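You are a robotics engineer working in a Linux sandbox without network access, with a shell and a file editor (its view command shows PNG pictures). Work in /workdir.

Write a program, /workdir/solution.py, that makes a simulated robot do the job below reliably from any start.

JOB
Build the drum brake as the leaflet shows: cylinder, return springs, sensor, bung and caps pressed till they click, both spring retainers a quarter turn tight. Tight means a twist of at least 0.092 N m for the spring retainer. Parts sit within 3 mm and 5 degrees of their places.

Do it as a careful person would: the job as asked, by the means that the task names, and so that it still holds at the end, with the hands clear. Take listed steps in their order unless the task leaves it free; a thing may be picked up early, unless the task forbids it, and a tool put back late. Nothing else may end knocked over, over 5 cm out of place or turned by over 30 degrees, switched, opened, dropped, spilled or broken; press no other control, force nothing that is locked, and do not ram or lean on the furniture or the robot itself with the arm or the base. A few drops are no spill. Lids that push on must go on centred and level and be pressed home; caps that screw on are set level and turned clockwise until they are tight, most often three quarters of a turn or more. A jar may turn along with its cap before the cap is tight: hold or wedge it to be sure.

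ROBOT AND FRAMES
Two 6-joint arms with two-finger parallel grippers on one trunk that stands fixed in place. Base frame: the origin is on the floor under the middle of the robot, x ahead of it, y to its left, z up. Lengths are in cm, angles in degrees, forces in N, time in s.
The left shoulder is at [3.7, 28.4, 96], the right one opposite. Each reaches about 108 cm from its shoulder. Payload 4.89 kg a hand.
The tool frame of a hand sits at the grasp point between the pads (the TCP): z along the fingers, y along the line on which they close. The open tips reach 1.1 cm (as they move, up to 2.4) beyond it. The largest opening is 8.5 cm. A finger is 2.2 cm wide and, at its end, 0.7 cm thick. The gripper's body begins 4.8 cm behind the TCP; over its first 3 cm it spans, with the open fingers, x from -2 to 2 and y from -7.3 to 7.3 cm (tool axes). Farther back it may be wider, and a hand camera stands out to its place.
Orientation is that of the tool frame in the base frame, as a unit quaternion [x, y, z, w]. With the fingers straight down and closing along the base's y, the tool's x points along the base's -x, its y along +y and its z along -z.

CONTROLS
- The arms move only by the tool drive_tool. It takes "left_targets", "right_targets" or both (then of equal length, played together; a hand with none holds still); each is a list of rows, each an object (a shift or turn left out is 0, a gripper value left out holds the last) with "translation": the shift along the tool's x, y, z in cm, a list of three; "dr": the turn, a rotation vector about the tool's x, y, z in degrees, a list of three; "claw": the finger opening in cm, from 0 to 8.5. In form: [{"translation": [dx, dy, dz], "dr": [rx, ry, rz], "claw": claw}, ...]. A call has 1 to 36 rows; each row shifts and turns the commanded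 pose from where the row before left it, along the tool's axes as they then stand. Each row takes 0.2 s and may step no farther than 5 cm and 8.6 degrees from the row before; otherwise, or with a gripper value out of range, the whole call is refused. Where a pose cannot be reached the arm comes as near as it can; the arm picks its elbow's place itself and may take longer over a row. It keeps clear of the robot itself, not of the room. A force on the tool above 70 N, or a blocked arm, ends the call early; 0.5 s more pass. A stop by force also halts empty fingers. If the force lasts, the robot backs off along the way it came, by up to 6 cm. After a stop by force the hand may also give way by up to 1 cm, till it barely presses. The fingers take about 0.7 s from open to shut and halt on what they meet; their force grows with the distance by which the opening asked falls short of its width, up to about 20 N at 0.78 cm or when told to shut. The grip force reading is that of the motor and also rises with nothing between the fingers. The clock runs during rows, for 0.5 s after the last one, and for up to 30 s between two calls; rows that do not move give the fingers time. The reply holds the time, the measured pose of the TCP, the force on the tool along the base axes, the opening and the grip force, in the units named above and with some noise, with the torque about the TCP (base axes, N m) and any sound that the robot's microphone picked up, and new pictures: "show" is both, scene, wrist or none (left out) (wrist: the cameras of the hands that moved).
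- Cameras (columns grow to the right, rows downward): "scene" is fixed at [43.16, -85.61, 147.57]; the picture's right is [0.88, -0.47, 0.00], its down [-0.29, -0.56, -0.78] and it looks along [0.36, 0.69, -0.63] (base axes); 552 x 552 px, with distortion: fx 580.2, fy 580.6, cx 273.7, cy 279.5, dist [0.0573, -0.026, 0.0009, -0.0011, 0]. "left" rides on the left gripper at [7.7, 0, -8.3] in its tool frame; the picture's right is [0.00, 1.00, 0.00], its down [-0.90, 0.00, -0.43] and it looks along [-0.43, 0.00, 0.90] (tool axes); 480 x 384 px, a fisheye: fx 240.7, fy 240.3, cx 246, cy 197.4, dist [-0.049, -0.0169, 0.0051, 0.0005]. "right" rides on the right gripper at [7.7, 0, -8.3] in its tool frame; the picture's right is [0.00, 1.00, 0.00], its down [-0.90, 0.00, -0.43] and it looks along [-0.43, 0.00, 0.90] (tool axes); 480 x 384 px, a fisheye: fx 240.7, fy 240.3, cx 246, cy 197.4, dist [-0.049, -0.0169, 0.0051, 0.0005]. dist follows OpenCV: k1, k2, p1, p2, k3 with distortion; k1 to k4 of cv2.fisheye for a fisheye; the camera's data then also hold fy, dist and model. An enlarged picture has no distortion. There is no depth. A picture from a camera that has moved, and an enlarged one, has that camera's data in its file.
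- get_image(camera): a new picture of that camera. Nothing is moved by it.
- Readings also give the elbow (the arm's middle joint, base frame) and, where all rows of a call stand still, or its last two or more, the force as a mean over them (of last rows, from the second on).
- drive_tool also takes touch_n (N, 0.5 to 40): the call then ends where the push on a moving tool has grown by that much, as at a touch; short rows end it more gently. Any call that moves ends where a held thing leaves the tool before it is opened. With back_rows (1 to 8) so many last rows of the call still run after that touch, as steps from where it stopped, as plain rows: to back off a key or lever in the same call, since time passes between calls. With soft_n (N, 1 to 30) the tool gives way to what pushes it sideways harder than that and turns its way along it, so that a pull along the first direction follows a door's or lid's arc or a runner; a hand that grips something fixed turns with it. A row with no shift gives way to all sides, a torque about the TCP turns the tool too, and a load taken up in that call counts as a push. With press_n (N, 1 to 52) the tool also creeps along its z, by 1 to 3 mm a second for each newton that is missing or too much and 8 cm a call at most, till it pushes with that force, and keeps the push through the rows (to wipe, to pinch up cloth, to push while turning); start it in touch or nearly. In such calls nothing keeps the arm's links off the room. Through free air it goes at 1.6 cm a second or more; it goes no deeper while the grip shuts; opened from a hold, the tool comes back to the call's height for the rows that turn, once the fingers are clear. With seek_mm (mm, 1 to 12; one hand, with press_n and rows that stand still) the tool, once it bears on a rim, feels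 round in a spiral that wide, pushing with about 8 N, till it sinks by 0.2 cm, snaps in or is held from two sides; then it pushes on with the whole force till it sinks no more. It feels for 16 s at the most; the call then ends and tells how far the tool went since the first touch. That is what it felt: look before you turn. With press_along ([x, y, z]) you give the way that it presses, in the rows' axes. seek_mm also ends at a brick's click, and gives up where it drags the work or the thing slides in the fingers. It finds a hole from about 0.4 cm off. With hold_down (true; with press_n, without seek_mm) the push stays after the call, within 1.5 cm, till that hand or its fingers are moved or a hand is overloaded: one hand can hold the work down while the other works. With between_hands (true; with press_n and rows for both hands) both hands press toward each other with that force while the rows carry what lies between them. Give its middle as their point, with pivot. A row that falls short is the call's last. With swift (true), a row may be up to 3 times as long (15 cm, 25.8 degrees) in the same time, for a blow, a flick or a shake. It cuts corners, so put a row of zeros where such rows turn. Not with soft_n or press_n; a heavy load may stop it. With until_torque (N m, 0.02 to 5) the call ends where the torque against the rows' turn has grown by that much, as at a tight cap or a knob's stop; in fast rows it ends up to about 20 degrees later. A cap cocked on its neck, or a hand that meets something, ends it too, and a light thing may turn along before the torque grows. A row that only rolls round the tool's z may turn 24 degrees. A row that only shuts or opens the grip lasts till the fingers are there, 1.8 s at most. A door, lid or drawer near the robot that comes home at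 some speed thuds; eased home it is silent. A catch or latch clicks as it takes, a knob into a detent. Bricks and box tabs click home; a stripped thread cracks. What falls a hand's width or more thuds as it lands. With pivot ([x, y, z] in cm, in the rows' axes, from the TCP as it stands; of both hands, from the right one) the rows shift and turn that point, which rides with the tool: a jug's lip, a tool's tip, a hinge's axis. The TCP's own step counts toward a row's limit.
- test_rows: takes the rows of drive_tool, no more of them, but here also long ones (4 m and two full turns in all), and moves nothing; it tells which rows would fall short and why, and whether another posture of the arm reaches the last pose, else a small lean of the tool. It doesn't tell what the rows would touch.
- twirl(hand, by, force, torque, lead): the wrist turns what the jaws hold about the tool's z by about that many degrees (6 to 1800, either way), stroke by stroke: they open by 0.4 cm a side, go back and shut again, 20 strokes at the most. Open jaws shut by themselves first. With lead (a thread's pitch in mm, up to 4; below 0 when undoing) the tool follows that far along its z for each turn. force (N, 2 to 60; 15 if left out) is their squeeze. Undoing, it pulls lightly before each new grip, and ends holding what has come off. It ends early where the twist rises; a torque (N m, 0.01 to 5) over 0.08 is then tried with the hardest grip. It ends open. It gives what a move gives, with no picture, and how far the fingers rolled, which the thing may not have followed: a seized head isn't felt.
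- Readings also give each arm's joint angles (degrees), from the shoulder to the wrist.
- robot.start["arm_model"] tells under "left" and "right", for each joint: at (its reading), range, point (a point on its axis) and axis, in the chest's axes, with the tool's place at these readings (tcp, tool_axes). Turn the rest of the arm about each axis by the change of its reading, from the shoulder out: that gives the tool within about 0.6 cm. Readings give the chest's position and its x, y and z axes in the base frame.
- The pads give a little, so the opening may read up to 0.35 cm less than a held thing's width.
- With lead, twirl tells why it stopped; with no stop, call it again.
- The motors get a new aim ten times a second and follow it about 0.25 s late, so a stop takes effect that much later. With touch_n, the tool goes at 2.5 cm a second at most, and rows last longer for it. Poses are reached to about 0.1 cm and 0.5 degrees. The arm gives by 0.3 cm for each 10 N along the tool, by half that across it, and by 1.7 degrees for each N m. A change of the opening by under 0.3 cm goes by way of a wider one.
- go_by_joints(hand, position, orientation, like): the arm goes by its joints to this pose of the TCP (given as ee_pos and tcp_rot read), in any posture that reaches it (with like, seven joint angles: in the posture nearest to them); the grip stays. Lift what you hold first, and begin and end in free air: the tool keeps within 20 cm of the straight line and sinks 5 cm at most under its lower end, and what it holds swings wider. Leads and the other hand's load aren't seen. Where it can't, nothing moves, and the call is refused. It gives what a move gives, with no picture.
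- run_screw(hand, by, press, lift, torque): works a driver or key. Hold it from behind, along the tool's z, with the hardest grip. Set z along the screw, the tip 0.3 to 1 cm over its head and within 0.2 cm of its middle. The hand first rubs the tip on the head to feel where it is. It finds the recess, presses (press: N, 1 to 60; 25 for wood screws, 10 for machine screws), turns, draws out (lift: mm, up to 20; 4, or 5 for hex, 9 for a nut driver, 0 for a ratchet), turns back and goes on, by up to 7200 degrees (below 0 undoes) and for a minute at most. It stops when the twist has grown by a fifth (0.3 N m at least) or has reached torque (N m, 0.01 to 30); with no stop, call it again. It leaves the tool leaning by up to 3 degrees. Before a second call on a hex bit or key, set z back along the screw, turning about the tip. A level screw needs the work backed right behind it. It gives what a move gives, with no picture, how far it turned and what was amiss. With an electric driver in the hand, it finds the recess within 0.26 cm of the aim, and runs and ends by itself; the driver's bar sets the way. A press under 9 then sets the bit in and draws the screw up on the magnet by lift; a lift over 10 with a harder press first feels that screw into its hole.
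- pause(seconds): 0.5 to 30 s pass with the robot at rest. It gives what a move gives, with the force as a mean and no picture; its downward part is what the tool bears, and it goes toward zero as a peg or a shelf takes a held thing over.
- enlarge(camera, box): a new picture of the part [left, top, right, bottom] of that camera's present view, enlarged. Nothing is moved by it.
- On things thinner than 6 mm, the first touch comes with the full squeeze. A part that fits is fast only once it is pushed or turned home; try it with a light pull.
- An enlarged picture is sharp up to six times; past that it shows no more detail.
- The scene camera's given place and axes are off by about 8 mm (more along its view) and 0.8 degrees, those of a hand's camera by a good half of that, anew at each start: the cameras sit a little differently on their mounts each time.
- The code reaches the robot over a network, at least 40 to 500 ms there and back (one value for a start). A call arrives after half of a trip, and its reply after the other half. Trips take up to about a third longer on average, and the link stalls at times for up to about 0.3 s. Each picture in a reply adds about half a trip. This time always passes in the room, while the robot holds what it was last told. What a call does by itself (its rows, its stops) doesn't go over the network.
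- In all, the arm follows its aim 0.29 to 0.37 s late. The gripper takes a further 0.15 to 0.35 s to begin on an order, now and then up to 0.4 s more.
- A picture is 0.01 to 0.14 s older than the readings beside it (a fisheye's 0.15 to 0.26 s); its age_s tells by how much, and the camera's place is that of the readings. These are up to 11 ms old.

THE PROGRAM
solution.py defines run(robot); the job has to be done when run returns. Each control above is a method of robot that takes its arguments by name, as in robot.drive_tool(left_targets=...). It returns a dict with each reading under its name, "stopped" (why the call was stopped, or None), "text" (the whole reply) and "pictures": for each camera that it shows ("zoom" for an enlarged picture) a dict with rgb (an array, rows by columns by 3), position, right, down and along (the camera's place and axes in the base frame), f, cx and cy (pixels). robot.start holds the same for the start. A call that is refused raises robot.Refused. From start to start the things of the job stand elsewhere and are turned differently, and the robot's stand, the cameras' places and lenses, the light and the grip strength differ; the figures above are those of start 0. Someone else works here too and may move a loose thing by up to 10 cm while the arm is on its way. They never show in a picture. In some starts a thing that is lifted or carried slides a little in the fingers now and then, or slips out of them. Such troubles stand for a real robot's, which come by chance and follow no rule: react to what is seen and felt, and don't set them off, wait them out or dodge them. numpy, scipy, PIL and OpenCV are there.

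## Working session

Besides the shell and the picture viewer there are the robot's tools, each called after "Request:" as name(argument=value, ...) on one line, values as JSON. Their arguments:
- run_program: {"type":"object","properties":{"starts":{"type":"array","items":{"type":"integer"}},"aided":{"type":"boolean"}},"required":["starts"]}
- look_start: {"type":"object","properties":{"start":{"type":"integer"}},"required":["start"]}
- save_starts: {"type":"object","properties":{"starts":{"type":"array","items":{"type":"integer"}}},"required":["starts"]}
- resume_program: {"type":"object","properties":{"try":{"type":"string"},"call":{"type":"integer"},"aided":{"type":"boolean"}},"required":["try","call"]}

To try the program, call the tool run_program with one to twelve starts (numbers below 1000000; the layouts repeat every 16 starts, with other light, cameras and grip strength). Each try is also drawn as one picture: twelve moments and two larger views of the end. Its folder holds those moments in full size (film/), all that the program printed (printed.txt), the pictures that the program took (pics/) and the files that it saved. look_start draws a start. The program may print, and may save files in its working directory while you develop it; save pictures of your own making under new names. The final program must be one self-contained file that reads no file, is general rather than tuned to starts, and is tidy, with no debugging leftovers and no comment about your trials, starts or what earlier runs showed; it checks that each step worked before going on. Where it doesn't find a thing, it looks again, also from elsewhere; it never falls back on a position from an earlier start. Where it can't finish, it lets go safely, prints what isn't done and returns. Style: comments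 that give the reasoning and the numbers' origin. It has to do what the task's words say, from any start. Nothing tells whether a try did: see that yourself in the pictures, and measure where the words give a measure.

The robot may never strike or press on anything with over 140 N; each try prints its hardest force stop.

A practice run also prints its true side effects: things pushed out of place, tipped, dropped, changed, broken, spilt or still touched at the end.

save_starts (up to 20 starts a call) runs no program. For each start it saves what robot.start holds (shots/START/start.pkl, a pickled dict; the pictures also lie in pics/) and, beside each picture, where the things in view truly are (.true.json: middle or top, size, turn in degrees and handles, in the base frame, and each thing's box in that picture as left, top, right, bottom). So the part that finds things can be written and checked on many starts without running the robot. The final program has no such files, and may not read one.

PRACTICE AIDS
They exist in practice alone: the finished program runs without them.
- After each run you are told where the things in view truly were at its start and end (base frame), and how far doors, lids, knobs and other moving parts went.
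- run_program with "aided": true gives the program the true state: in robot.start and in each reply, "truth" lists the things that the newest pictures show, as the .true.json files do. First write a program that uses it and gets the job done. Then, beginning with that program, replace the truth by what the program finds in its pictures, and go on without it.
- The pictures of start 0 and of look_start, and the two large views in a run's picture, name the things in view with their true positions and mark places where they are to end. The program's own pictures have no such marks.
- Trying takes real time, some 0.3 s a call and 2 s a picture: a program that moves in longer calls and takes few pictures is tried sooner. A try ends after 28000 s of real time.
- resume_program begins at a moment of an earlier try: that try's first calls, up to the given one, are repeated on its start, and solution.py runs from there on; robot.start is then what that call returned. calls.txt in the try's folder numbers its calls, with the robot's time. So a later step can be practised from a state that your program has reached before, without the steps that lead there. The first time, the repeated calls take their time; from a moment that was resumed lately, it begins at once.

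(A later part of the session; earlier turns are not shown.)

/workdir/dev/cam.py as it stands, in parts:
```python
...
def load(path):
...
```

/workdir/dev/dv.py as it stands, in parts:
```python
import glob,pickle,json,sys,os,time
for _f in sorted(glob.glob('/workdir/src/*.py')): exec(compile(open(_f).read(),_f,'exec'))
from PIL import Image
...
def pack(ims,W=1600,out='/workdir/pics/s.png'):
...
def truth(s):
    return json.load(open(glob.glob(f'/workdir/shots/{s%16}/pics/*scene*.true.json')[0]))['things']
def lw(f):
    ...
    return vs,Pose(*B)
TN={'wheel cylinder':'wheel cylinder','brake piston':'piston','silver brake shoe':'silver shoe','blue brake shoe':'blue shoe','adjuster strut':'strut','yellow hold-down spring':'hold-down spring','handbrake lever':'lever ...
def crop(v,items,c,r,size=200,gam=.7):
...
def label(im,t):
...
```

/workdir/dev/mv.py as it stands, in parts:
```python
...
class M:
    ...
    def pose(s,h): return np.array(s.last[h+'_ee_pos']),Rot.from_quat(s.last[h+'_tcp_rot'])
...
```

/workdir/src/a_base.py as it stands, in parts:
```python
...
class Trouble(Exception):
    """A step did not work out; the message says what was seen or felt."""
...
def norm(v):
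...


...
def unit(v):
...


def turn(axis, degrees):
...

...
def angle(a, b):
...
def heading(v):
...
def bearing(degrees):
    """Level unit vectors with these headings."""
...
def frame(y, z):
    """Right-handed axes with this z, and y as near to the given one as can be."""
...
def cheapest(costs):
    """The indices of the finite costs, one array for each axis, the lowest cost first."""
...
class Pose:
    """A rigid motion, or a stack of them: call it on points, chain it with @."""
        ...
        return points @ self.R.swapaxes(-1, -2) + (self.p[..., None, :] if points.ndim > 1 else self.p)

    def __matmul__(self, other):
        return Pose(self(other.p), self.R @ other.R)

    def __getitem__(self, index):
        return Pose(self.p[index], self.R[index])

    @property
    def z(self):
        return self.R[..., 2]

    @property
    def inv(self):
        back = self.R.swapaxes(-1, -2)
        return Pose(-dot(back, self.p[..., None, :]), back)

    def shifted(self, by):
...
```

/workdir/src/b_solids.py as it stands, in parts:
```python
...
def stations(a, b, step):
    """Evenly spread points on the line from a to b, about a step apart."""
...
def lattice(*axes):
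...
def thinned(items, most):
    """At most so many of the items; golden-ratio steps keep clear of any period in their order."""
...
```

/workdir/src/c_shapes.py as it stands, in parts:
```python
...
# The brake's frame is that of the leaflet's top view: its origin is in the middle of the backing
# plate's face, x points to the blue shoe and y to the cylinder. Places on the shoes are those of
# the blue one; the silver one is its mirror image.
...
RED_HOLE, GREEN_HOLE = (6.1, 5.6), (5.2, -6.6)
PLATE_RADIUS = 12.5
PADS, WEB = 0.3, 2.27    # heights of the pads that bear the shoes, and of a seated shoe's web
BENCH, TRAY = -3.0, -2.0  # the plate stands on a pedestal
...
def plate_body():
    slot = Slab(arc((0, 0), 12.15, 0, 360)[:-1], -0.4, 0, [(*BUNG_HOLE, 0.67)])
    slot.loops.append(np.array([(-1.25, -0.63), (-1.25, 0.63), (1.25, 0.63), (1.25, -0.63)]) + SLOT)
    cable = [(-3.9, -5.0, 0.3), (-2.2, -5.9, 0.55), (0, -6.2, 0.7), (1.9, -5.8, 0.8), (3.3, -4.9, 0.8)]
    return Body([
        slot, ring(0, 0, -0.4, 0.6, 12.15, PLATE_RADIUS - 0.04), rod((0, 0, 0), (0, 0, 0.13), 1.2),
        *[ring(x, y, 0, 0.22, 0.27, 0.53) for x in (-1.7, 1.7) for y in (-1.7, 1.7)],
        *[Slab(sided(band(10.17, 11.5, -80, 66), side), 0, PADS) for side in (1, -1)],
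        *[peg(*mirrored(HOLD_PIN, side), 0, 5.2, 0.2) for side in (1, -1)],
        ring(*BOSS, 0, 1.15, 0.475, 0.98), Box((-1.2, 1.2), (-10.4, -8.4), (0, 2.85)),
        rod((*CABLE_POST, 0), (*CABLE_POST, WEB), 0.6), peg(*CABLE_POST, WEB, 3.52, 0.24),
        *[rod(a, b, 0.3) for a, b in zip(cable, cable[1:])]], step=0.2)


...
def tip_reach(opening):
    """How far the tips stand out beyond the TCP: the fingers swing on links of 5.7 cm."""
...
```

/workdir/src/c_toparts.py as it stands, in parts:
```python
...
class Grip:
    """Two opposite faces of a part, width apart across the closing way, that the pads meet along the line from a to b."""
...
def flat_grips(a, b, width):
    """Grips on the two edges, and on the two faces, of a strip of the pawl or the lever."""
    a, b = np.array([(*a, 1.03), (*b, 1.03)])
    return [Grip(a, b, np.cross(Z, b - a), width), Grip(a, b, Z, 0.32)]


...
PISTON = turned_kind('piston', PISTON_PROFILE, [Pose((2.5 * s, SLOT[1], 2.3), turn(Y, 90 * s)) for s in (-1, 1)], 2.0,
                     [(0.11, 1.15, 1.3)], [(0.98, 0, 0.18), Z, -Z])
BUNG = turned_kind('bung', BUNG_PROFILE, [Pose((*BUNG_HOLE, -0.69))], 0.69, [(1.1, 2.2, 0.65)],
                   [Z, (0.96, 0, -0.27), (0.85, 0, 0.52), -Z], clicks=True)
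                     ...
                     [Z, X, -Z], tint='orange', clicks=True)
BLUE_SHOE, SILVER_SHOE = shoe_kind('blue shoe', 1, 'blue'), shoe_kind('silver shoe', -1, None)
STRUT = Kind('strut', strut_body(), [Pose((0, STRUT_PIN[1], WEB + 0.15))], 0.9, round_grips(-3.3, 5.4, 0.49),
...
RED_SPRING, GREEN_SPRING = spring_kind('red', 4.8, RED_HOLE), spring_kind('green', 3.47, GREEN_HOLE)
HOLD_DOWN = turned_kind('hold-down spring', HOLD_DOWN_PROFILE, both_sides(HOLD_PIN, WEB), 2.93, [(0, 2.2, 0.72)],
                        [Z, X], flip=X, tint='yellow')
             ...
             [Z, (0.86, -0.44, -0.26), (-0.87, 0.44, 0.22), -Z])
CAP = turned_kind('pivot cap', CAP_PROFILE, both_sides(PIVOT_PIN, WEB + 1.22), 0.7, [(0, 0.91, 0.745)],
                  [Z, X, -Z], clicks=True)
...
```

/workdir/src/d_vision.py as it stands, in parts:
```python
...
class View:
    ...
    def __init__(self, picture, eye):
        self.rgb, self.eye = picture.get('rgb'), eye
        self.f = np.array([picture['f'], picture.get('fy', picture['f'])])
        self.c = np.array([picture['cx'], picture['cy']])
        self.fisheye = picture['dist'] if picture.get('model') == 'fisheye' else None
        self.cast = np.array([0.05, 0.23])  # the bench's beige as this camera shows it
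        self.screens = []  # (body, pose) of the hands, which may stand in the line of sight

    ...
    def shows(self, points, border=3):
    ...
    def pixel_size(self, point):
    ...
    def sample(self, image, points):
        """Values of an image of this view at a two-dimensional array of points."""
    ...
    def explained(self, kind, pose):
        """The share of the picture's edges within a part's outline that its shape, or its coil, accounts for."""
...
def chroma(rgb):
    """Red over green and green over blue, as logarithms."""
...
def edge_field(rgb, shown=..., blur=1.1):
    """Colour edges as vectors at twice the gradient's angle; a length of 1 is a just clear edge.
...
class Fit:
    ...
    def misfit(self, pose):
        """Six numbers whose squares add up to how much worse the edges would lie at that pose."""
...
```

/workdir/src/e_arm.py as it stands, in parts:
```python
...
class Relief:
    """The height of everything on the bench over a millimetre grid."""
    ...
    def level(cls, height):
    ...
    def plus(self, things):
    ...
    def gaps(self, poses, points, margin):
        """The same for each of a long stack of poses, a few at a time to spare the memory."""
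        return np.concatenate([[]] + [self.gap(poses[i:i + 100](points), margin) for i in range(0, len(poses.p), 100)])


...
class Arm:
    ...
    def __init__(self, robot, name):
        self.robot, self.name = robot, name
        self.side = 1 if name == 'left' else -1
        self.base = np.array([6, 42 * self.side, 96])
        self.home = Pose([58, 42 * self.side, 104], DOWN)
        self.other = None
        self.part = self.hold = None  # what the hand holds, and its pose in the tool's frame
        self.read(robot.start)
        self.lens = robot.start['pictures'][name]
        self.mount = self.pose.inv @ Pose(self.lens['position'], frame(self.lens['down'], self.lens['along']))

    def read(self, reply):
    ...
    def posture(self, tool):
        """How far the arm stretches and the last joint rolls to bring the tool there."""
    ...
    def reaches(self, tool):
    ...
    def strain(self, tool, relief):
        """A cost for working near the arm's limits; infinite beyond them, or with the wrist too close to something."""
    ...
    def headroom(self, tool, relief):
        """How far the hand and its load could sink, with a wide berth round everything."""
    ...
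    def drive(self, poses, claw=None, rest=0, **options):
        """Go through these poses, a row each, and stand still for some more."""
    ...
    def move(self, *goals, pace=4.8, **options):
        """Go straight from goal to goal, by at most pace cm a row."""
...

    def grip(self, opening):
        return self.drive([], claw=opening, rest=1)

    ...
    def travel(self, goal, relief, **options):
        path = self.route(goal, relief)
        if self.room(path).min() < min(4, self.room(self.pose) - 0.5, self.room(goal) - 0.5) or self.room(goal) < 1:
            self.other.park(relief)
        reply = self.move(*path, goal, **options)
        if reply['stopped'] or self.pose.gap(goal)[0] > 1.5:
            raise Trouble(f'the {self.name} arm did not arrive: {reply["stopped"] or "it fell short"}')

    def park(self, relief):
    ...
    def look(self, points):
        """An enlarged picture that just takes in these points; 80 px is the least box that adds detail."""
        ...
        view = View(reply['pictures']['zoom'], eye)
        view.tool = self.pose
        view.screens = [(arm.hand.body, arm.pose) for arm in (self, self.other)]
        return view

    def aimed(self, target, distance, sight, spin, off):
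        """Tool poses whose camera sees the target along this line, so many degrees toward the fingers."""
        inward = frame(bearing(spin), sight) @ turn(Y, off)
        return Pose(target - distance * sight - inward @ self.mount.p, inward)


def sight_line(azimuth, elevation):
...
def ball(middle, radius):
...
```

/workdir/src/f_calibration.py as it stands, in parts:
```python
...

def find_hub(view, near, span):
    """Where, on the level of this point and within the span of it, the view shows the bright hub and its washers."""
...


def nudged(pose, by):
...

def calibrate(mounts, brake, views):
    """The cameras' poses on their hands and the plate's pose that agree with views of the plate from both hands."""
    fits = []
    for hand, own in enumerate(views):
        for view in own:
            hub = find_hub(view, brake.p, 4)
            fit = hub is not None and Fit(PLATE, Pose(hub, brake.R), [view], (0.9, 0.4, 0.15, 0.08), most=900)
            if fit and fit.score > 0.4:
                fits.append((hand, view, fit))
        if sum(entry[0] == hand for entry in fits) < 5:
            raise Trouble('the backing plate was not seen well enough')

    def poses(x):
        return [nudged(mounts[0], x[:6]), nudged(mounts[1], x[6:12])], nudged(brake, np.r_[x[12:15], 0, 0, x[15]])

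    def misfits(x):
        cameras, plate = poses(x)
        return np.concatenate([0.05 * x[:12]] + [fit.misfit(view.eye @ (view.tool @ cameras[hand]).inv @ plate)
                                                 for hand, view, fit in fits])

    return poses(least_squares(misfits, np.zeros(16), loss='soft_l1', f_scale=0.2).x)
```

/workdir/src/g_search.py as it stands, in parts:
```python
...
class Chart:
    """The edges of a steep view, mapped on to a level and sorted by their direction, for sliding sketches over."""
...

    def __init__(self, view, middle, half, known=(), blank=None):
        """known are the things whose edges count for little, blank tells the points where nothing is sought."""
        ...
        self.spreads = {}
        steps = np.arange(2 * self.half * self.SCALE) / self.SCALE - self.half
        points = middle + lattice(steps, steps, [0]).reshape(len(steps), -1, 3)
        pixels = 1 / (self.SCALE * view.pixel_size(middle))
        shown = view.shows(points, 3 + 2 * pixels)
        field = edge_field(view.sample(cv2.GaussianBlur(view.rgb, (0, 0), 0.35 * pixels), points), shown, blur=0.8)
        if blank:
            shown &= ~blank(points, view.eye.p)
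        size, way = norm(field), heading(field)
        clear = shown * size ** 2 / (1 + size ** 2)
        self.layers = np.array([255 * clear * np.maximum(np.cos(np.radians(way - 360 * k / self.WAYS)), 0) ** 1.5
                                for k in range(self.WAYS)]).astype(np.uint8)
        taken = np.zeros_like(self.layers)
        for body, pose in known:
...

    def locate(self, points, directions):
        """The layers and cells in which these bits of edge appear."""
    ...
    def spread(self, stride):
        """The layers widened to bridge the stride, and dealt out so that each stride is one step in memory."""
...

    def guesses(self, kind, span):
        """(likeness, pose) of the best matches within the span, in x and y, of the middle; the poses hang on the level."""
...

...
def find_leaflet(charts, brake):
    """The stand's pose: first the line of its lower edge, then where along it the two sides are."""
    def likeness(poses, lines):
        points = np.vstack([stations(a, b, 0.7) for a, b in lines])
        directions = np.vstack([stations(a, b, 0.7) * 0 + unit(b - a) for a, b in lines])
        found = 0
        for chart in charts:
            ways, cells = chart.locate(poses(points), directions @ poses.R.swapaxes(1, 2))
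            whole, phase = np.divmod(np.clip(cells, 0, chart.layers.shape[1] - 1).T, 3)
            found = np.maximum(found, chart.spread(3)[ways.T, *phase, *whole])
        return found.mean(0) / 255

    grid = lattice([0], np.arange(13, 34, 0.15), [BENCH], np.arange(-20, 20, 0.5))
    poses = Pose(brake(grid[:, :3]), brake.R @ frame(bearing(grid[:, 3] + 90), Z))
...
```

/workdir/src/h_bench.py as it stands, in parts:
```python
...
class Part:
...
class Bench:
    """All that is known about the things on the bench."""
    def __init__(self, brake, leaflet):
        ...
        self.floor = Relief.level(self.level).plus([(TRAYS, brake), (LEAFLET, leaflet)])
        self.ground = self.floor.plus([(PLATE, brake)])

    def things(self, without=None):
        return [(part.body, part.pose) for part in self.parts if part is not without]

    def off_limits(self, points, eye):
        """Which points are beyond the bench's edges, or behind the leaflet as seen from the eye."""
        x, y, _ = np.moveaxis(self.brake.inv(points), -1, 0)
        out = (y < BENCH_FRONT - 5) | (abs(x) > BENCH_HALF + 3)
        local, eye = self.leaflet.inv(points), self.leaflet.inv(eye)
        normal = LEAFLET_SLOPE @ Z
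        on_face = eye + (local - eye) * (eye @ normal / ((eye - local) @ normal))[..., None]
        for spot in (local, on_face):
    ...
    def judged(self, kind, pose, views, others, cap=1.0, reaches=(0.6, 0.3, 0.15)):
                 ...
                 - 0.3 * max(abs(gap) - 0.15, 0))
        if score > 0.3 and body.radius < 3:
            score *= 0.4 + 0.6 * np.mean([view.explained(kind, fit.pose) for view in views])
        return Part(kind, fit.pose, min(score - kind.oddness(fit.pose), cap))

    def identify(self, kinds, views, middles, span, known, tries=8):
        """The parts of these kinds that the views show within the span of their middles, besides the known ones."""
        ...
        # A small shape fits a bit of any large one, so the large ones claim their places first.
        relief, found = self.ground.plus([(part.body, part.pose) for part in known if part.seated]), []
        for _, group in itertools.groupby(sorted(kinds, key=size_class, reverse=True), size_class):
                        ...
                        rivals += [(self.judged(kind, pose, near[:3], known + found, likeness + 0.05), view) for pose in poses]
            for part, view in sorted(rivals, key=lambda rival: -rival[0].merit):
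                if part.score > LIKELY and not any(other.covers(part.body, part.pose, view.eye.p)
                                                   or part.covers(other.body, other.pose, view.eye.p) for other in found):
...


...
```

```bash
cd /workdir; ./dv <<'E'
sub('c_toparts','''    return [Grip(a, b, np.cross(Z, b - a), width), Grip(a, b, Z, 0.32)]''','''    across = np.cross(Z, b - a)
    return [Grip(a, b, across, width), Grip(a - 0.24 * Z, b - 0.24 * Z, across, width, cost=2), Grip(a, b, Z, 0.32)]''')
sub('c_toparts','Grips on the two edges, and on the two faces, of a strip of the pawl or the lever.','Grips on a strip of the pawl or the lever: by its edges, the same for one that lies on its back, by its faces.')
sub('c_toparts',"0.69, [(1.1, 2.2, 0.65)],","0.69, [(1.1, 2.2, 0.65), (0.1, 0.69, 0.65, 2)],")
sub('c_toparts',"[(0.98, 0, 0.18), Z, -Z])","[(0.98, 0, 0.18), Z, -Z], tint='black')")
sub('e_arm',"""        view.tool = self.pose
""","""        view.tool, view.cast = self.pose, self.cast
""")
sub('e_arm',"""        self.other = None
""","""        self.other = self.cast = None
""")
sub('d_vision',"""        self.cast = np.array([0.05, 0.23])  # the bench's beige as this camera shows it
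""","""        self.tool = None   # the pose of the hand that took it
        self.cast = None   # the chroma of the bench's beige as this camera shows it
""")
sub('e_arm',"""    def grip(self, opening):""","""    def press(self, way, force, rows=3, **options):
        return self.drive([], rest=rows, press_n=force, press_along=(way @ self.pose.R).tolist(), **options)

    def grip(self, opening):""")
sub('e_arm',"""            self.other.park(relief)
""","""            if self.other.part:
                raise Trouble('the arms are in each other\\'s way')
            self.other.park(relief)
""")
sub('e_arm',"""        inward = frame(bearing(spin), sight) @ turn(Y, off)
        return Pose(target - distance * sight - inward @ self.mount.p, inward)""","""        inward = frame(bearing(spin), sight) @ turn(Y, off)
        return Pose(target - distance * sight - inward @ self.mount.p, inward)""")
sub('f_cal','''def calibrate(mounts, brake, views):
    """The cameras' poses on their hands and the plate's pose that agree with views of the plate from both hands."""
    fits = []
    for hand, own in enumerate(views):
        for view in own:
            hub = find_hub(view, brake.p, 4)
            fit = hub is not None and Fit(PLATE, Pose(hub, brake.R), [view], (0.9, 0.4, 0.15, 0.08), most=900)
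            if fit and fit.score > 0.4:
                fits.append((hand, view, fit))
        if sum(entry[0] == hand for entry in fits) < 5:
            raise Trouble('the backing plate was not seen well enough')

    def poses(x):
        return [nudged(mounts[0], x[:6]), nudged(mounts[1], x[6:12])], nudged(brake, np.r_[x[12:15], 0, 0, x[15]])

    def misfits(x):
        cameras, plate = poses(x)
        return np.concatenate([0.05 * x[:12]] + [fit.misfit(view.eye @ (view.tool @ cameras[hand]).inv @ plate)
                                                 for hand, view, fit in fits])

    return poses(least_squares(misfits, np.zeros(16), loss='soft_l1', f_scale=0.2).x)
''','''def calibrate(arms, brake, fits, height=None):
    """The cameras' poses on their hands and the plate's pose that agree with fits of the plate in views from both."""
    def poses(x):
        rise = x[14] if height is None else height - brake.p[2]
        return ({arm: nudged(arm.mount, own) for arm, own in zip(arms, x[:12].reshape(2, 6))},
                nudged(brake, np.r_[x[12:14], rise, 0, 0, x[15]]))

    def misfits(x):
        mounts, plate = poses(x)
        return np.concatenate([0.05 * x[:12]] + [fit.misfit(view.eye @ (view.tool @ mounts[arm]).inv @ plate)
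                                                 for arm, view, fit in fits])

    return poses(least_squares(misfits, np.zeros(16), loss='soft_l1', f_scale=0.2).x)


def sight_plate(arms):
    """The plate's pose, roughly: looked for from well above the bench, straight ahead and then to either side."""
    sky = Relief.level(WORK_HEIGHT + 15)
    for arm in arms:
        arm.park(sky)
    for aside, arm in itertools.product((0, 20), arms):
        middle = np.array([82, aside * arm.side, WORK_HEIGHT])
        arm.travel(Pose(middle + (-12, 10 * arm.side, 31), turn(Y, 170)), sky, rest=2)
        hub = find_hub(arm.look(middle + lattice((-13, 13), (-18, 18), [0])), middle, 16)
        if hub is not None:
            return Pose(hub, turn(Z, -90))
    raise Trouble('the backing plate was not found')


def locate_plate(arms):
    """The plate's pose. It also serves as the target by which the cameras are calibrated, to a tenth of their given error."""
    brake, fits = sight_plate(arms), []
    sky = Relief.level(brake.p[2] + 6)
    for arm in arms:
        # distance, azimuth, elevation, spin and off: from all round, and in all parts of the picture
        for distance, azimuth, elevation, spin, off in (
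                (30, -20, 60, -20, 5), (23, -20, 50, -20, 40), (30, -70, 50, -70, 15), (21, -80, 60, -90, 30),
                (30, 0, 72, 60, 0), (23, 35, 50, 35, 35), (19, 10, 70, 40, -10)):
            sight = sight_line(azimuth * arm.side, elevation)
            arm.travel(arm.aimed(brake.p, distance, sight, 90 + spin * arm.side, off), sky, rest=2)
            view = arm.look(ball(brake.p, 12.8 if distance > 25 else 7))
            hub = find_hub(view, brake.p, 4)
            if hub is not None:
                fit = Fit(PLATE, Pose(hub, brake.R), [view], (0.9, 0.4, 0.15, 0.08), most=900)
                fits += [(arm, view, fit)] * int(fit.score > 0.4)
        if sum(seer is arm for seer, _, _ in fits) < 5:
            raise Trouble('the backing plate was not seen well enough')
    brake = calibrate(arms, brake, fits)[1]
    # Views from above can hardly tell a higher plate from a longer hand; a touch on the hub can.
    on_hub = Pose(brake.p + (HUB_TOP + tip_reach(0)) * Z, DOWN)
    arm = min(arms, key=lambda one: one.posture(on_hub)[0])
    arm.travel(on_hub.shifted(Z), sky, claw=0)
    if not arm.move(on_hub.shifted(-Z), pace=0.1, touch_n=2.5)['stopped']:
        raise Trouble('the hub was not felt where it was seen')
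    arm.press(-Z, 4, rows=5)
    mounts, brake = calibrate(arms, brake, fits, arm.pose.p[2] - HUB_TOP - tip_reach(0))
    arm.move(on_hub.shifted(10 * Z))
    for arm in arms:
        arm.mount = mounts[arm]
    return brake
''')
sub('f_cal',"def find_hub(","WORK_HEIGHT = 77  # about that of a plate on a bench; it only aims the first look\n\n\ndef find_hub(")
sub('c_shapes',"rod((0, 0, 0), (0, 0, 0.13), 1.2)","rod((0, 0, 0), (0, 0, HUB_TOP), 1.2)")
sub('c_shapes',"PLATE_RADIUS = 12.5\n","PLATE_RADIUS, HUB_TOP = 12.5, 0.13\n")
sub('h_bench','''        self.ground = self.floor.plus([(PLATE, brake)])

    def things(self, without=None):
        return [(part.body, part.pose) for part in self.parts if part is not without]
''','''        self.ground = self.floor.plus([(PLATE, brake)])
        self.update()

    def update(self, add=None, remove=None):
        self.parts = [part for part in [*self.parts, add] if part not in (None, remove)]
        self.relief = self.ground.plus(self.things())
        # for travelling: what has not been found yet may lie anywhere
        self.skyline = Relief(np.maximum(self.relief.maps[0], round(100 * (self.level + 5))))

    def things(self):
        return [(part.body, part.pose) for part in self.parts]
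''')
sub('h_bench','''        if score > 0.3 and body.radius < 3:
            score *= 0.4 + 0.6 * np.mean([view.explained(kind, fit.pose) for view in views])
''','')
sub('h_bench','''            for part, view in sorted(rivals, key=lambda rival: -rival[0].merit):
''','''            every += [part for part, _ in rivals]
            for part, view in sorted(rivals, key=lambda rival: -rival[0].merit):
''')
sub('h_bench','''relief, found = self.ground.plus([(part.body, part.pose) for part in known if part.seated]), []''','''relief, found, every = self.ground.plus([(part.body, part.pose) for part in known if part.seated]), [], []''')
sub('h_bench','''        return found

''','''        return found, every

''')
E
cat > src/j_eyes.py <<'E'


# ---------------------------------------------------------------------------- looking

SIGHTS = sight_line(*lattice(range(0, 360, 20), (25, 38, 50, 62, 75)).T)


class Eyes:
    """Finds the parts with the hands' cameras: a sweep over the bench gives leads, close looks settle them."""

    def __init__(self, arms):
        self.arms = arms
        brake = locate_plate(arms)
        views, middles = self.sweep(brake, Relief.level(brake.p[2] + 6))
        for arm, own in zip(arms, np.split(np.array(views), 2)):
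            arm.cast = np.median([chroma(view.rgb[::9, ::9]) for view in own], (0, 1, 2))
            for view in own:
                view.cast = arm.cast
        beyond = [Chart(view, at, 24) for view, at in zip(views, middles) if norm(at - brake(25 * Y)) < 35]
        leaflet = find_leaflet(beyond, brake)
        if leaflet is None:
            raise Trouble("the leaflet's stand, which the hands have to keep clear of, was not found")
        self.bench = Bench(brake, leaflet)
        self.leads = self.bench.identify(KINDS, views, middles, (14.5, 13), [])[1]

    def sweep(self, brake, relief):
        """Views from 41 cm up that cover the bench with a good overlap, and their middles."""
        views, middles = [], []
        for arm in self.arms:
            lean = turn(Y, -15) @ frame(-arm.side * X, -Z) @ turn(Y, 8)
            for ahead, aside in ((-9, 13), (19, 13), (19, 32), (19, 51), (-9, 51), (-9, 32)):
                middle = brake((-aside * arm.side, ahead, BENCH + 1.3))
                tool = Pose(middle + (-4 * (ahead > 0), 0, 41) - lean @ arm.mount.p, lean)
                while not arm.reaches(tool):
                    tool = tool.shifted(-X)
                arm.travel(tool, relief, claw=WIDE_OPEN, rest=2)
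                views.append(arm.look(middle + lattice((-17.5, 17.5), (-17.5, 17.5), [0])))
                middles.append(middle)
            arm.park(relief)
        return views, middles

    def viewpoints(self, points, radius, earlier):
        """(arm, tool pose) with a free view of these points from another side than before, the best first."""
        middle, bench = (points.min(0) + points.max(0)) / 2, self.bench
        rays = thinned(points, 40)[:, None] - SIGHTS[:, None, None] * np.arange(0.5, 25, 0.5)[:, None]
        poor = 6 * (bench.relief.gap(rays, 0) < -0.1).mean(1) + abs(angle(SIGHTS, -Z) - 34) / 15
        for view in earlier:
            poor += np.maximum(60 - angle(SIGHTS, middle - view.eye.p), 0) / 8
        sight, spin = lattice(range(len(SIGHTS)), range(0, 360, 30)).T
        choices, costs = [], []
        for arm, distance, off in itertools.product(self.arms, max(17, 2.3 * radius) * np.array([1, 1.3, 1.7]), (-10, 5, 21)):
            if abs(off - 5) + np.degrees(np.arcsin(radius / distance)) < 27:  # else the fingers are in the picture
                tools = arm.aimed(middle, distance, SIGHTS[sight], spin, off)
                way = (norm(tools.p - arm.pose.p) / 30 + angle(tools.z, arm.pose.z) / 80 + (angle(tools.z, -Z) / 55) ** 4
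                       + abs(arm.posture(tools)[1] - arm.posture(arm.pose)[1]) / 120)
                choices.append((arm, tools))
                costs.append(poor[sight] + distance / 7 + way + arm.strain(tools, bench.skyline))
        for i, j in zip(*cheapest(np.array(costs))):
            arm, tools = choices[i]
            if arm.headroom(tools[j], bench.skyline) > 1.5:
                yield arm, tools[j]

    def close_views(self, part, around, earlier=(), count=2):
        """Views from different sides of where this part is thought to be, and of so many cm around it."""
        views, radius = list(earlier), part.body.radius + around
        for _ in range(count):
            for arm, tool in self.viewpoints(part.pose(part.body.skin), radius, views):
                if norm((arm.other.pose.p - part.middle)[:2]) < radius + 18:
                    arm.other.park(self.bench.skyline)
                arm.travel(tool, self.bench.skyline, rest=2)
                views.append(arm.look(outline(part.body, part.pose, around)))
                break
            else:
                raise Trouble(f'there is no place from which to see the {part.kind.name}')
        return views

    def follow(self, lead):
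        """Take a close look at a lead, and note the part that turns out to lie there."""
        bench = self.bench
        views = self.close_views(lead, 1.8)
        kinds = [kind for kind in KINDS if kind is lead.kind or kind.round and lead.kind.round]
        found, every = bench.identify(kinds, views, [lead.middle] * 2, (1.5, 1.5), bench.parts, tries=4)
        return found, every


def outline(body, pose, around):
    """Points that span a body and so many cm around it."""
    return ball(pose(thinned(body.skin, 200))[:, None], around).reshape(-1, 3)
E
cat > dev/hook.py <<'E'
import glob,os,pickle,time,builtins,sys,traceback,json
for _f in sorted(glob.glob('/workdir/src/*.py')): exec(compile(open(_f).read(),_f,'exec'))
cv2.setNumThreads(1)
np.set_printoptions(precision=2,suppress=True,linewidth=190,legacy='1.25')
def print(*a):
    with open('log.txt','a') as f: builtins.print(*[round(float(x),2) if isinstance(x,(float,np.floating)) else x for x in a],file=f)
import re as _re
START=int(_re.search(r'start(\d+)',os.getcwd())[1])
TAG=['v'];_N=[0];_look=Arm.look
def _l(self,points):
    v=_look(self,points);v.name=f'{_N[0]:03d}_{TAG[0]}_{sys._getframe(1).f_code.co_name}_{self.name}';_N[0]+=1
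    pickle.dump(dict(rgb=v.rgb,f=v.f[0],cx=v.c[0],cy=v.c[1],cast=v.cast,eye=(v.eye.p,v.eye.R),tool=(self.pose.p,self.pose.R),hands=[(float(a.opening),a.pose.p,a.pose.R) for a in (self,self.other)]),open(v.name+'.pkl','wb'))
    return v
Arm.look=_l
class Counted:
    def __init__(s,r): s.r=r;s.n=0;s.start=r.start;s.Refused=r.Refused;s.last=r.start
    def __getattr__(s,k):
        def f(**a):
            out=getattr(s.r,k)(**a);s.n+=1
            if 'time_s' in out: s.last=out
            if out.get('truth'): s.truth=out['truth']
            return out
        return f
def P2(p): return (p.p,p.R)
def plain(p): return (KINDS.index(p.kind),p.pose.p,p.pose.R,p.score,p.seated)
def unplain(t):
    p=Part(KINDS[t[0]],Pose(t[1],t[2]),t[3]);p.seated=t[4];return p
def state(eyes): return dict(mounts=[P2(a.mount) for a in eyes.arms],casts=[a.cast for a in eyes.arms],brake=P2(eyes.bench.brake),leaflet=P2(eyes.bench.leaflet),parts=[plain(p) for p in eyes.bench.parts],leads=[plain(p) for p in eyes.leads])
TN={'brake piston':'piston','silver brake shoe':'silver shoe','blue brake shoe':'blue shoe','adjuster strut':'strut','yellow hold-down spring':'hold-down spring','handbrake lever':'lever','adjuster pawl':'pawl','white pivot cap':'pivot cap'}
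def truth(s): return json.load(open(glob.glob(f'/workdir/shots/{s%16}/pics/*scene*.true.json')[0]))['things']
E
cat > dev/t_close.py <<'E'
def run(robot):
  try:
    robot=Counted(robot)
    A=[Arm(robot,'left'),Arm(robot,'right')];A[0].other,A[1].other=A[1],A[0]
    _cal=calibrate
    def cal(*a):
        r=_cal(*a);print('cal',r[1].p,[x.force for x in A],robot.last['text'][:0]);return r
    globals()['calibrate']=cal
    eyes=Eyes(A);print('survey',robot.n,robot.last['time_s'],time.process_time())
    pickle.dump(state(eyes),open('state0.pkl','wb'))
    todo=[]
    for t in truth(START):
        k=[k for k in KINDS if k.name==TN.get(t['name'],t['name'])][0];c=np.array(t['centre'])
        near=sorted([p for p in eyes.leads if p.kind is k and norm(p.middle-c)<1.5],key=lambda p:-p.score)
        if not near: print('no lead',k.name)
        todo.append((near[0] if near else Part(k,Pose(c-k.body.centre),0),'T'))
    for k in (BUNG,SENSOR): todo.append((max([p for p in eyes.leads if p.kind is k],key=lambda p:p.score),'T'))
    for p in sorted(eyes.leads,key=lambda p:-p.score):
        if len(todo)<23 and all(norm(p.middle-q.middle)>3 for q,_ in todo): todo.append((p,'F'))
    cases=[]
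    for p,tag in sorted(todo,key=lambda x:-x[0].middle[1]):
        TAG[0]=tag+p.kind.name.replace(' ','')[:6]
        try: cases.append((tag,plain(p),[v.name for v in eyes.close_views(p,1.8)]))
        except Trouble as e: print('trouble',p.kind.name,p.middle,e)
    pickle.dump(cases,open('cases.pkl','wb'))
    import resource;print('done',robot.n,robot.last['time_s'],time.process_time(),resource.getrusage(0).ru_maxrss/1e3)
  except Exception: print(traceback.format_exc())
E
cat > solution.py <<'E'
exec(open('/workdir/dev/hook.py').read())
exec(open('/workdir/dev/t_close.py').read())
E
df -h /workdir | tail -1
```

```text
/dev/vda        252G  2.8G   79G   4% /
```

Request:
run_program(starts=[0], aided=true)

```text
start 0: the program ran to its end; ended at 333 s after 157 calls; force stops 0; side effects: none; picture: runs/013_start0/film.png
truly, at the start (base frame, cm): brake piston middle [77.3, 47.5, 75.2], turned 116.0 degrees; brake piston middle [61.2, 45.0, 75.2], turned -76.0 degrees; silver brake shoe middle [83.1, 12.5, 75.9], turned -99.0 degrees; blue brake shoe middle [73.5, -14.8, 75.9], turned -130.0 degrees; adjuster strut middle [79.5, 36.5, 76.7], turned -90.0 degrees; yellow hold-down spring middle [85.7, -58.2, 75.1], turned 80.0 degrees; yellow hold-down spring middle [93.4, -19.8, 75.1], turned -131.0 degrees; handbrake lever middle [103.8, -40.3, 74.6], turned 40.0 degrees; adjuster pawl middle [89.6, -36.8, 75.3], turned 86.0 degrees; wheel cylinder middle [101.3, 30.0, 76.1], turned -99.0 degrees; red return spring middle [83.6, 36.2, 75.5], turned -96.0 degrees; green return spring middle [95.4, 43.6, 75.2], turned -157.0 degrees; spring retainer middle [73.6, -50.9, 74.4], turned 51.0 degrees; spring retainer middle [77.7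, -28.1, 74.4], turned 73.0 degrees; white pivot cap middle [87.8, -51.7, 74.5], turned -141.0 degrees; white pivot cap middle [92.4, -50.2, 74.5], turned 119.0 degrees
truly, at the end (base frame, cm): brake piston middle [77.3, 47.5, 75.2], turned 116.0 degrees; brake piston middle [61.2, 45.0, 75.2], turned -76.0 degrees; silver brake shoe middle [83.1, 12.5, 75.9], turned -99.0 degrees; blue brake shoe middle [73.5, -14.8, 75.9], turned -130.0 degrees; adjuster strut middle [79.5, 36.5, 76.7], turned -90.0 degrees; yellow hold-down spring middle [85.7, -58.2, 75.1], turned 80.0 degrees; handbrake lever middle [103.8, -40.3, 74.6], turned 40.0 degrees; adjuster pawl middle [89.6, -36.8, 75.3], turned 86.0 degrees; wheel cylinder middle [101.3, 30.0, 76.1], turned -99.0 degrees; red return spring middle [83.6, 36.2, 75.5], turned -96.0 degrees; green return spring middle [95.4, 43.6, 75.2], turned -157.0 degrees; spring retainer middle [73.6, -50.9, 74.4], turned 51.0 degrees; spring retainer middle [77.7, -28.1, 74.4], turned 73.0 degrees; white pivot cap middle [87.8, -51.7, 74.5], turned -141.0 degrees; white pivot cap middle [92.4, -50.2, 74.5], turned 119.0 degrees; orange speed sensor middle [65.7, 14.2, 76.0], turned 10.0 degrees
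```

```bash
cd /workdir/runs/013_start0; cat log.txt; sed -n '30,42p' calls.txt | cut -c1-260; /workdir/dv <<'E'
vs=lws('013_start0/*close*');pack([label(cv2.resize(v.rgb,(160,160),interpolation=cv2.INTER_AREA),v.name[:11]) for v in vs],1640)
E
```

```text
cal [80.5  -1.   76.91] [array([ 1.4,  0.1, -0.1]), array([-0.3, -0.2,  0.2])] 
cal [80.49 -1.01 77.02] [array([-0.2,  0. , -0.6]), array([-1.2, -0.3,  4.3])] 
survey 64 131.0 18.96
done 157 332.3 20.99 461.06
30 61.5 s drive_tool
31 61.7 s enlarge
32 64.5 s drive_tool
33 64.6 s enlarge
34 69.1 s drive_tool
35 72.0 s drive_tool
36 73.8 s drive_tool
37 75.6 s drive_tool
38 80.7 s drive_tool
39 80.8 s enlarge
40 85.0 s drive_tool
41 87.8 s drive_tool
42 88.0 s enlarge
```

View /workdir/pics/s.png

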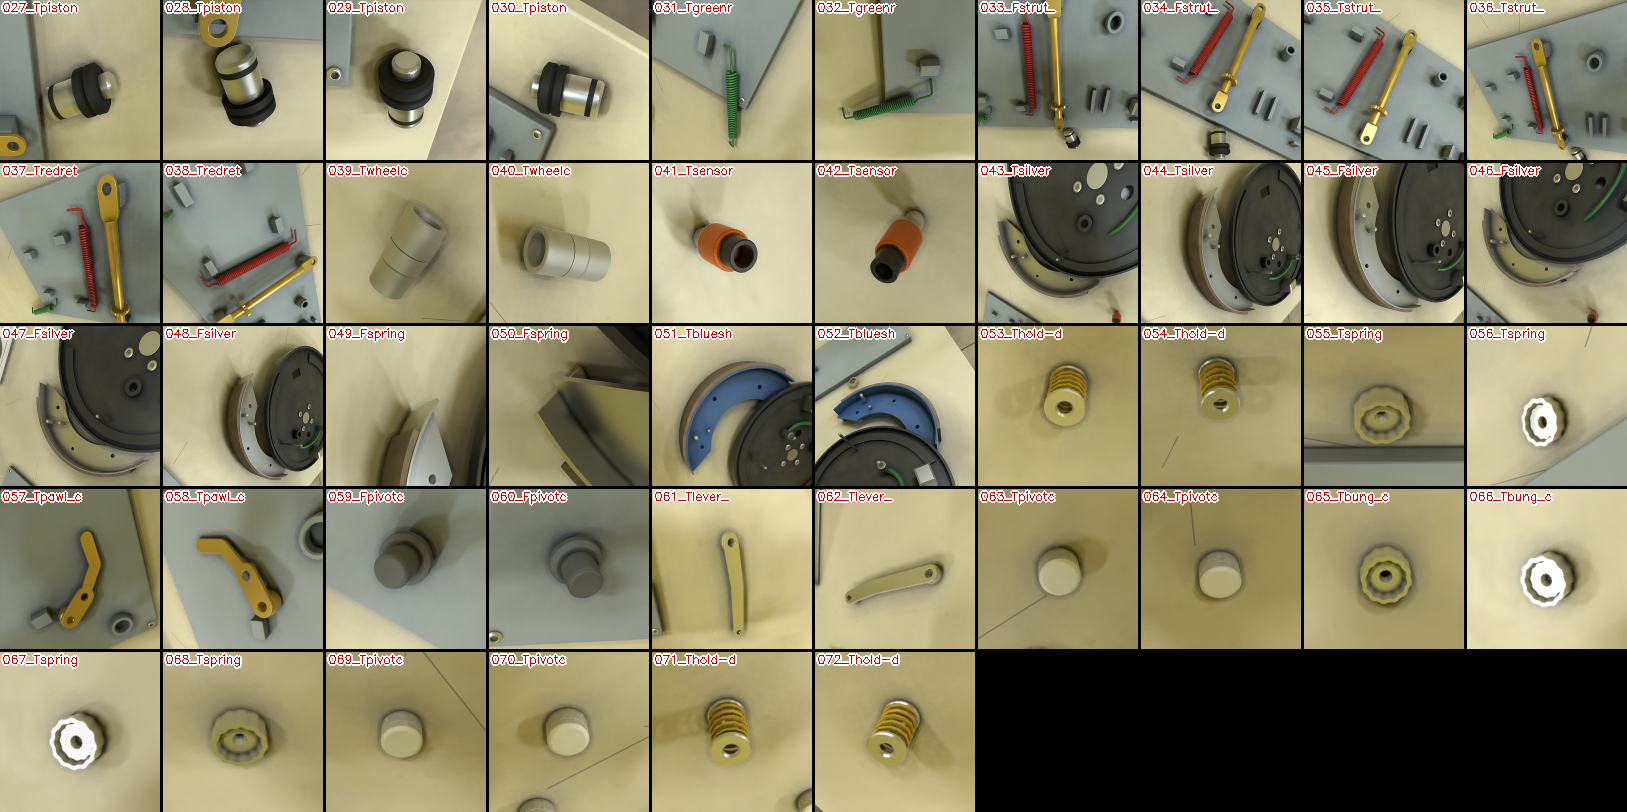

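```bash
cd /workdir; ./dv <<'E'
sub('g_search','''    def likeness(poses, lines):
        points = np.vstack([stations(a, b, 0.7) for a, b in lines])
        directions = np.vstack([stations(a, b, 0.7) * 0 + unit(b - a) for a, b in lines])
        found = 0
        for chart in charts:
            ways, cells = chart.locate(poses(points), directions @ poses.R.swapaxes(1, 2))
            whole, phase = np.divmod(np.clip(cells, 0, chart.layers.shape[1] - 1).T, 3)
            found = np.maximum(found, chart.spread(3)[ways.T, *phase, *whole])
        return found.mean(0) / 255
''','''    def likeness(poses, lines):
        points = np.vstack([stations(a, b, 0.7) for a, b in lines])
        directions = np.vstack([stations(a, b, 0.7) * 0 + unit(b - a) for a, b in lines])
        return np.concatenate([np.max([chart.clearness(some(points), directions @ some.R.swapaxes(1, 2))
                                       for chart in charts], 0).mean(1) for some in poses.batches()])
''')
sub('g_search','''    def guesses(self, kind, span):''','''    def clearness(self, points, directions):
        ways, cells = self.locate(points, directions)
        whole, phase = np.divmod(np.clip(cells, 0, self.layers.shape[1] - 1).T, 3)
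        return self.spread(3)[ways.T, *phase, *whole].T / 255

    def guesses(self, kind, span):''')
sub('a_base','''    @property
    def z(self):''','''    def batches(self):
        """A long stack, a few poses at a time, to spare the memory."""
        return (self[i:i + 100] for i in range(0, len(self.p), 100))

    @property
    def z(self):''')
sub('e_arm','''        """The same for each of a long stack of poses, a few at a time to spare the memory."""
        return np.concatenate([[]] + [self.gap(poses[i:i + 100](points), margin) for i in range(0, len(poses.p), 100)])''','''        """The same for each of a long stack of poses."""
        return np.concatenate([[]] + [self.gap(some(points), margin) for some in poses.batches()])''')
sub('c_shapes',"12.5, 0.13","12.5, 0.15")
E
./dv <<'E'
import tracemalloc
b,st=world('013_start0');print(rss())
vs,mids=sweep('013_start0',st,b);print(rss())
c=[Chart(v,m,24) for v,m in zip(vs,mids) if norm(m-b.brake(25*Y))<35];print(len(c),rss())
print(find_leaflet(c,b.brake).p,b.leaflet.p,rss());del c
tracemalloc.start()
r=b.identify(KINDS,vs,mids,(14.5,13),[]);print(rss(),tracemalloc.get_traced_memory())
for s in tracemalloc.take_snapshot().statistics('lineno')[:5]: print(s)
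E
```

```text
(153, 141)
(153, 144)
4 (202, 175)
[104.553  -6.19   74.022] [104.553  -6.19   74.022] (202, 180)
(325, 251) (41847409, 147738545)
/workdir/src/d_vision.py:111: size=21.1 MiB, count=35, average=617 KiB
/workdir/src/b_solids.py:30: size=5359 KiB, count=99, average=54.1 KiB
/workdir/src/b_solids.py:220: size=3873 KiB, count=42, average=92.2 KiB
/workdir/src/b_solids.py:250: size=3232 KiB, count=2224, average=1488 B
/workdir/src/b_solids.py:204: size=2784 KiB, count=32, average=87.0 KiB
```

```bash
cd /workdir; ./dv <<'E'
sub('g_search','''        steps = np.arange(2 * self.half * self.SCALE) / self.SCALE - self.half
        points = middle + lattice(steps, steps, [0]).reshape(len(steps), -1, 3)
        pixels = 1 / (self.SCALE * view.pixel_size(middle))
        shown = view.shows(points, 3 + 2 * pixels)
        field = edge_field(view.sample(cv2.GaussianBlur(view.rgb, (0, 0), 0.35 * pixels), points), shown, blur=0.8)
        if blank:
            shown &= ~blank(points, view.eye.p)
        size, way = norm(field), heading(field)
        clear = shown * size ** 2 / (1 + size ** 2)
        self.layers = np.array([255 * clear * np.maximum(np.cos(np.radians(way - 360 * k / self.WAYS)), 0) ** 1.5
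                                for k in range(self.WAYS)]).astype(np.uint8)
''','''        steps = np.arange(2 * self.half * self.SCALE) / self.SCALE - self.half
        pixels = 1 / (self.SCALE * view.pixel_size(middle))
        smooth = cv2.GaussianBlur(view.rgb, (0, 0), 0.35 * pixels)
        strips = (middle + lattice(some, steps, [0]).reshape(len(some), -1, 3) for some in np.array_split(steps, 10))
        rgb, shown, blanked = map(np.vstack, zip(*[
            (view.sample(smooth, points), view.shows(points, 3 + 2 * pixels), blank(points, view.eye.p)) for points in strips]))
        field = edge_field(rgb, shown, blur=0.8)
        size, way = norm(field), heading(field)
        clear = (shown & ~blanked) * size ** 2 / (1 + size ** 2)
        self.layers = np.array([np.uint8(255 * clear * np.maximum(np.cos(np.radians(way - 360 * k / self.WAYS)), 0) ** 1.5)
                                for k in range(self.WAYS)])
''')
sub('g_search',"known=(), blank=None):","known=(), blank=lambda points, eye: np.zeros(points.shape[:2], bool)):")
E
./dv <<'E'
b,st=world('013_start0');print(rss())
vs,mids=sweep('013_start0',st,b);print(rss())
c=[Chart(v,m,24) for v,m in zip(vs,mids) if norm(m-b.brake(25*Y))<35];print(len(c),rss())
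print(find_leaflet(c,b.brake).p,b.leaflet.p,rss());del c;t=time.time()
r=b.identify(KINDS,vs,mids,(14.5,13),[]);print(rss(),time.time()-t)
E
```

```text
(155, 141)
(155, 143)
4 (181, 181)
[104.553  -6.19   74.022] [104.553  -6.19   74.022] (186, 183)
(256, 244) 15.99176573753357
```

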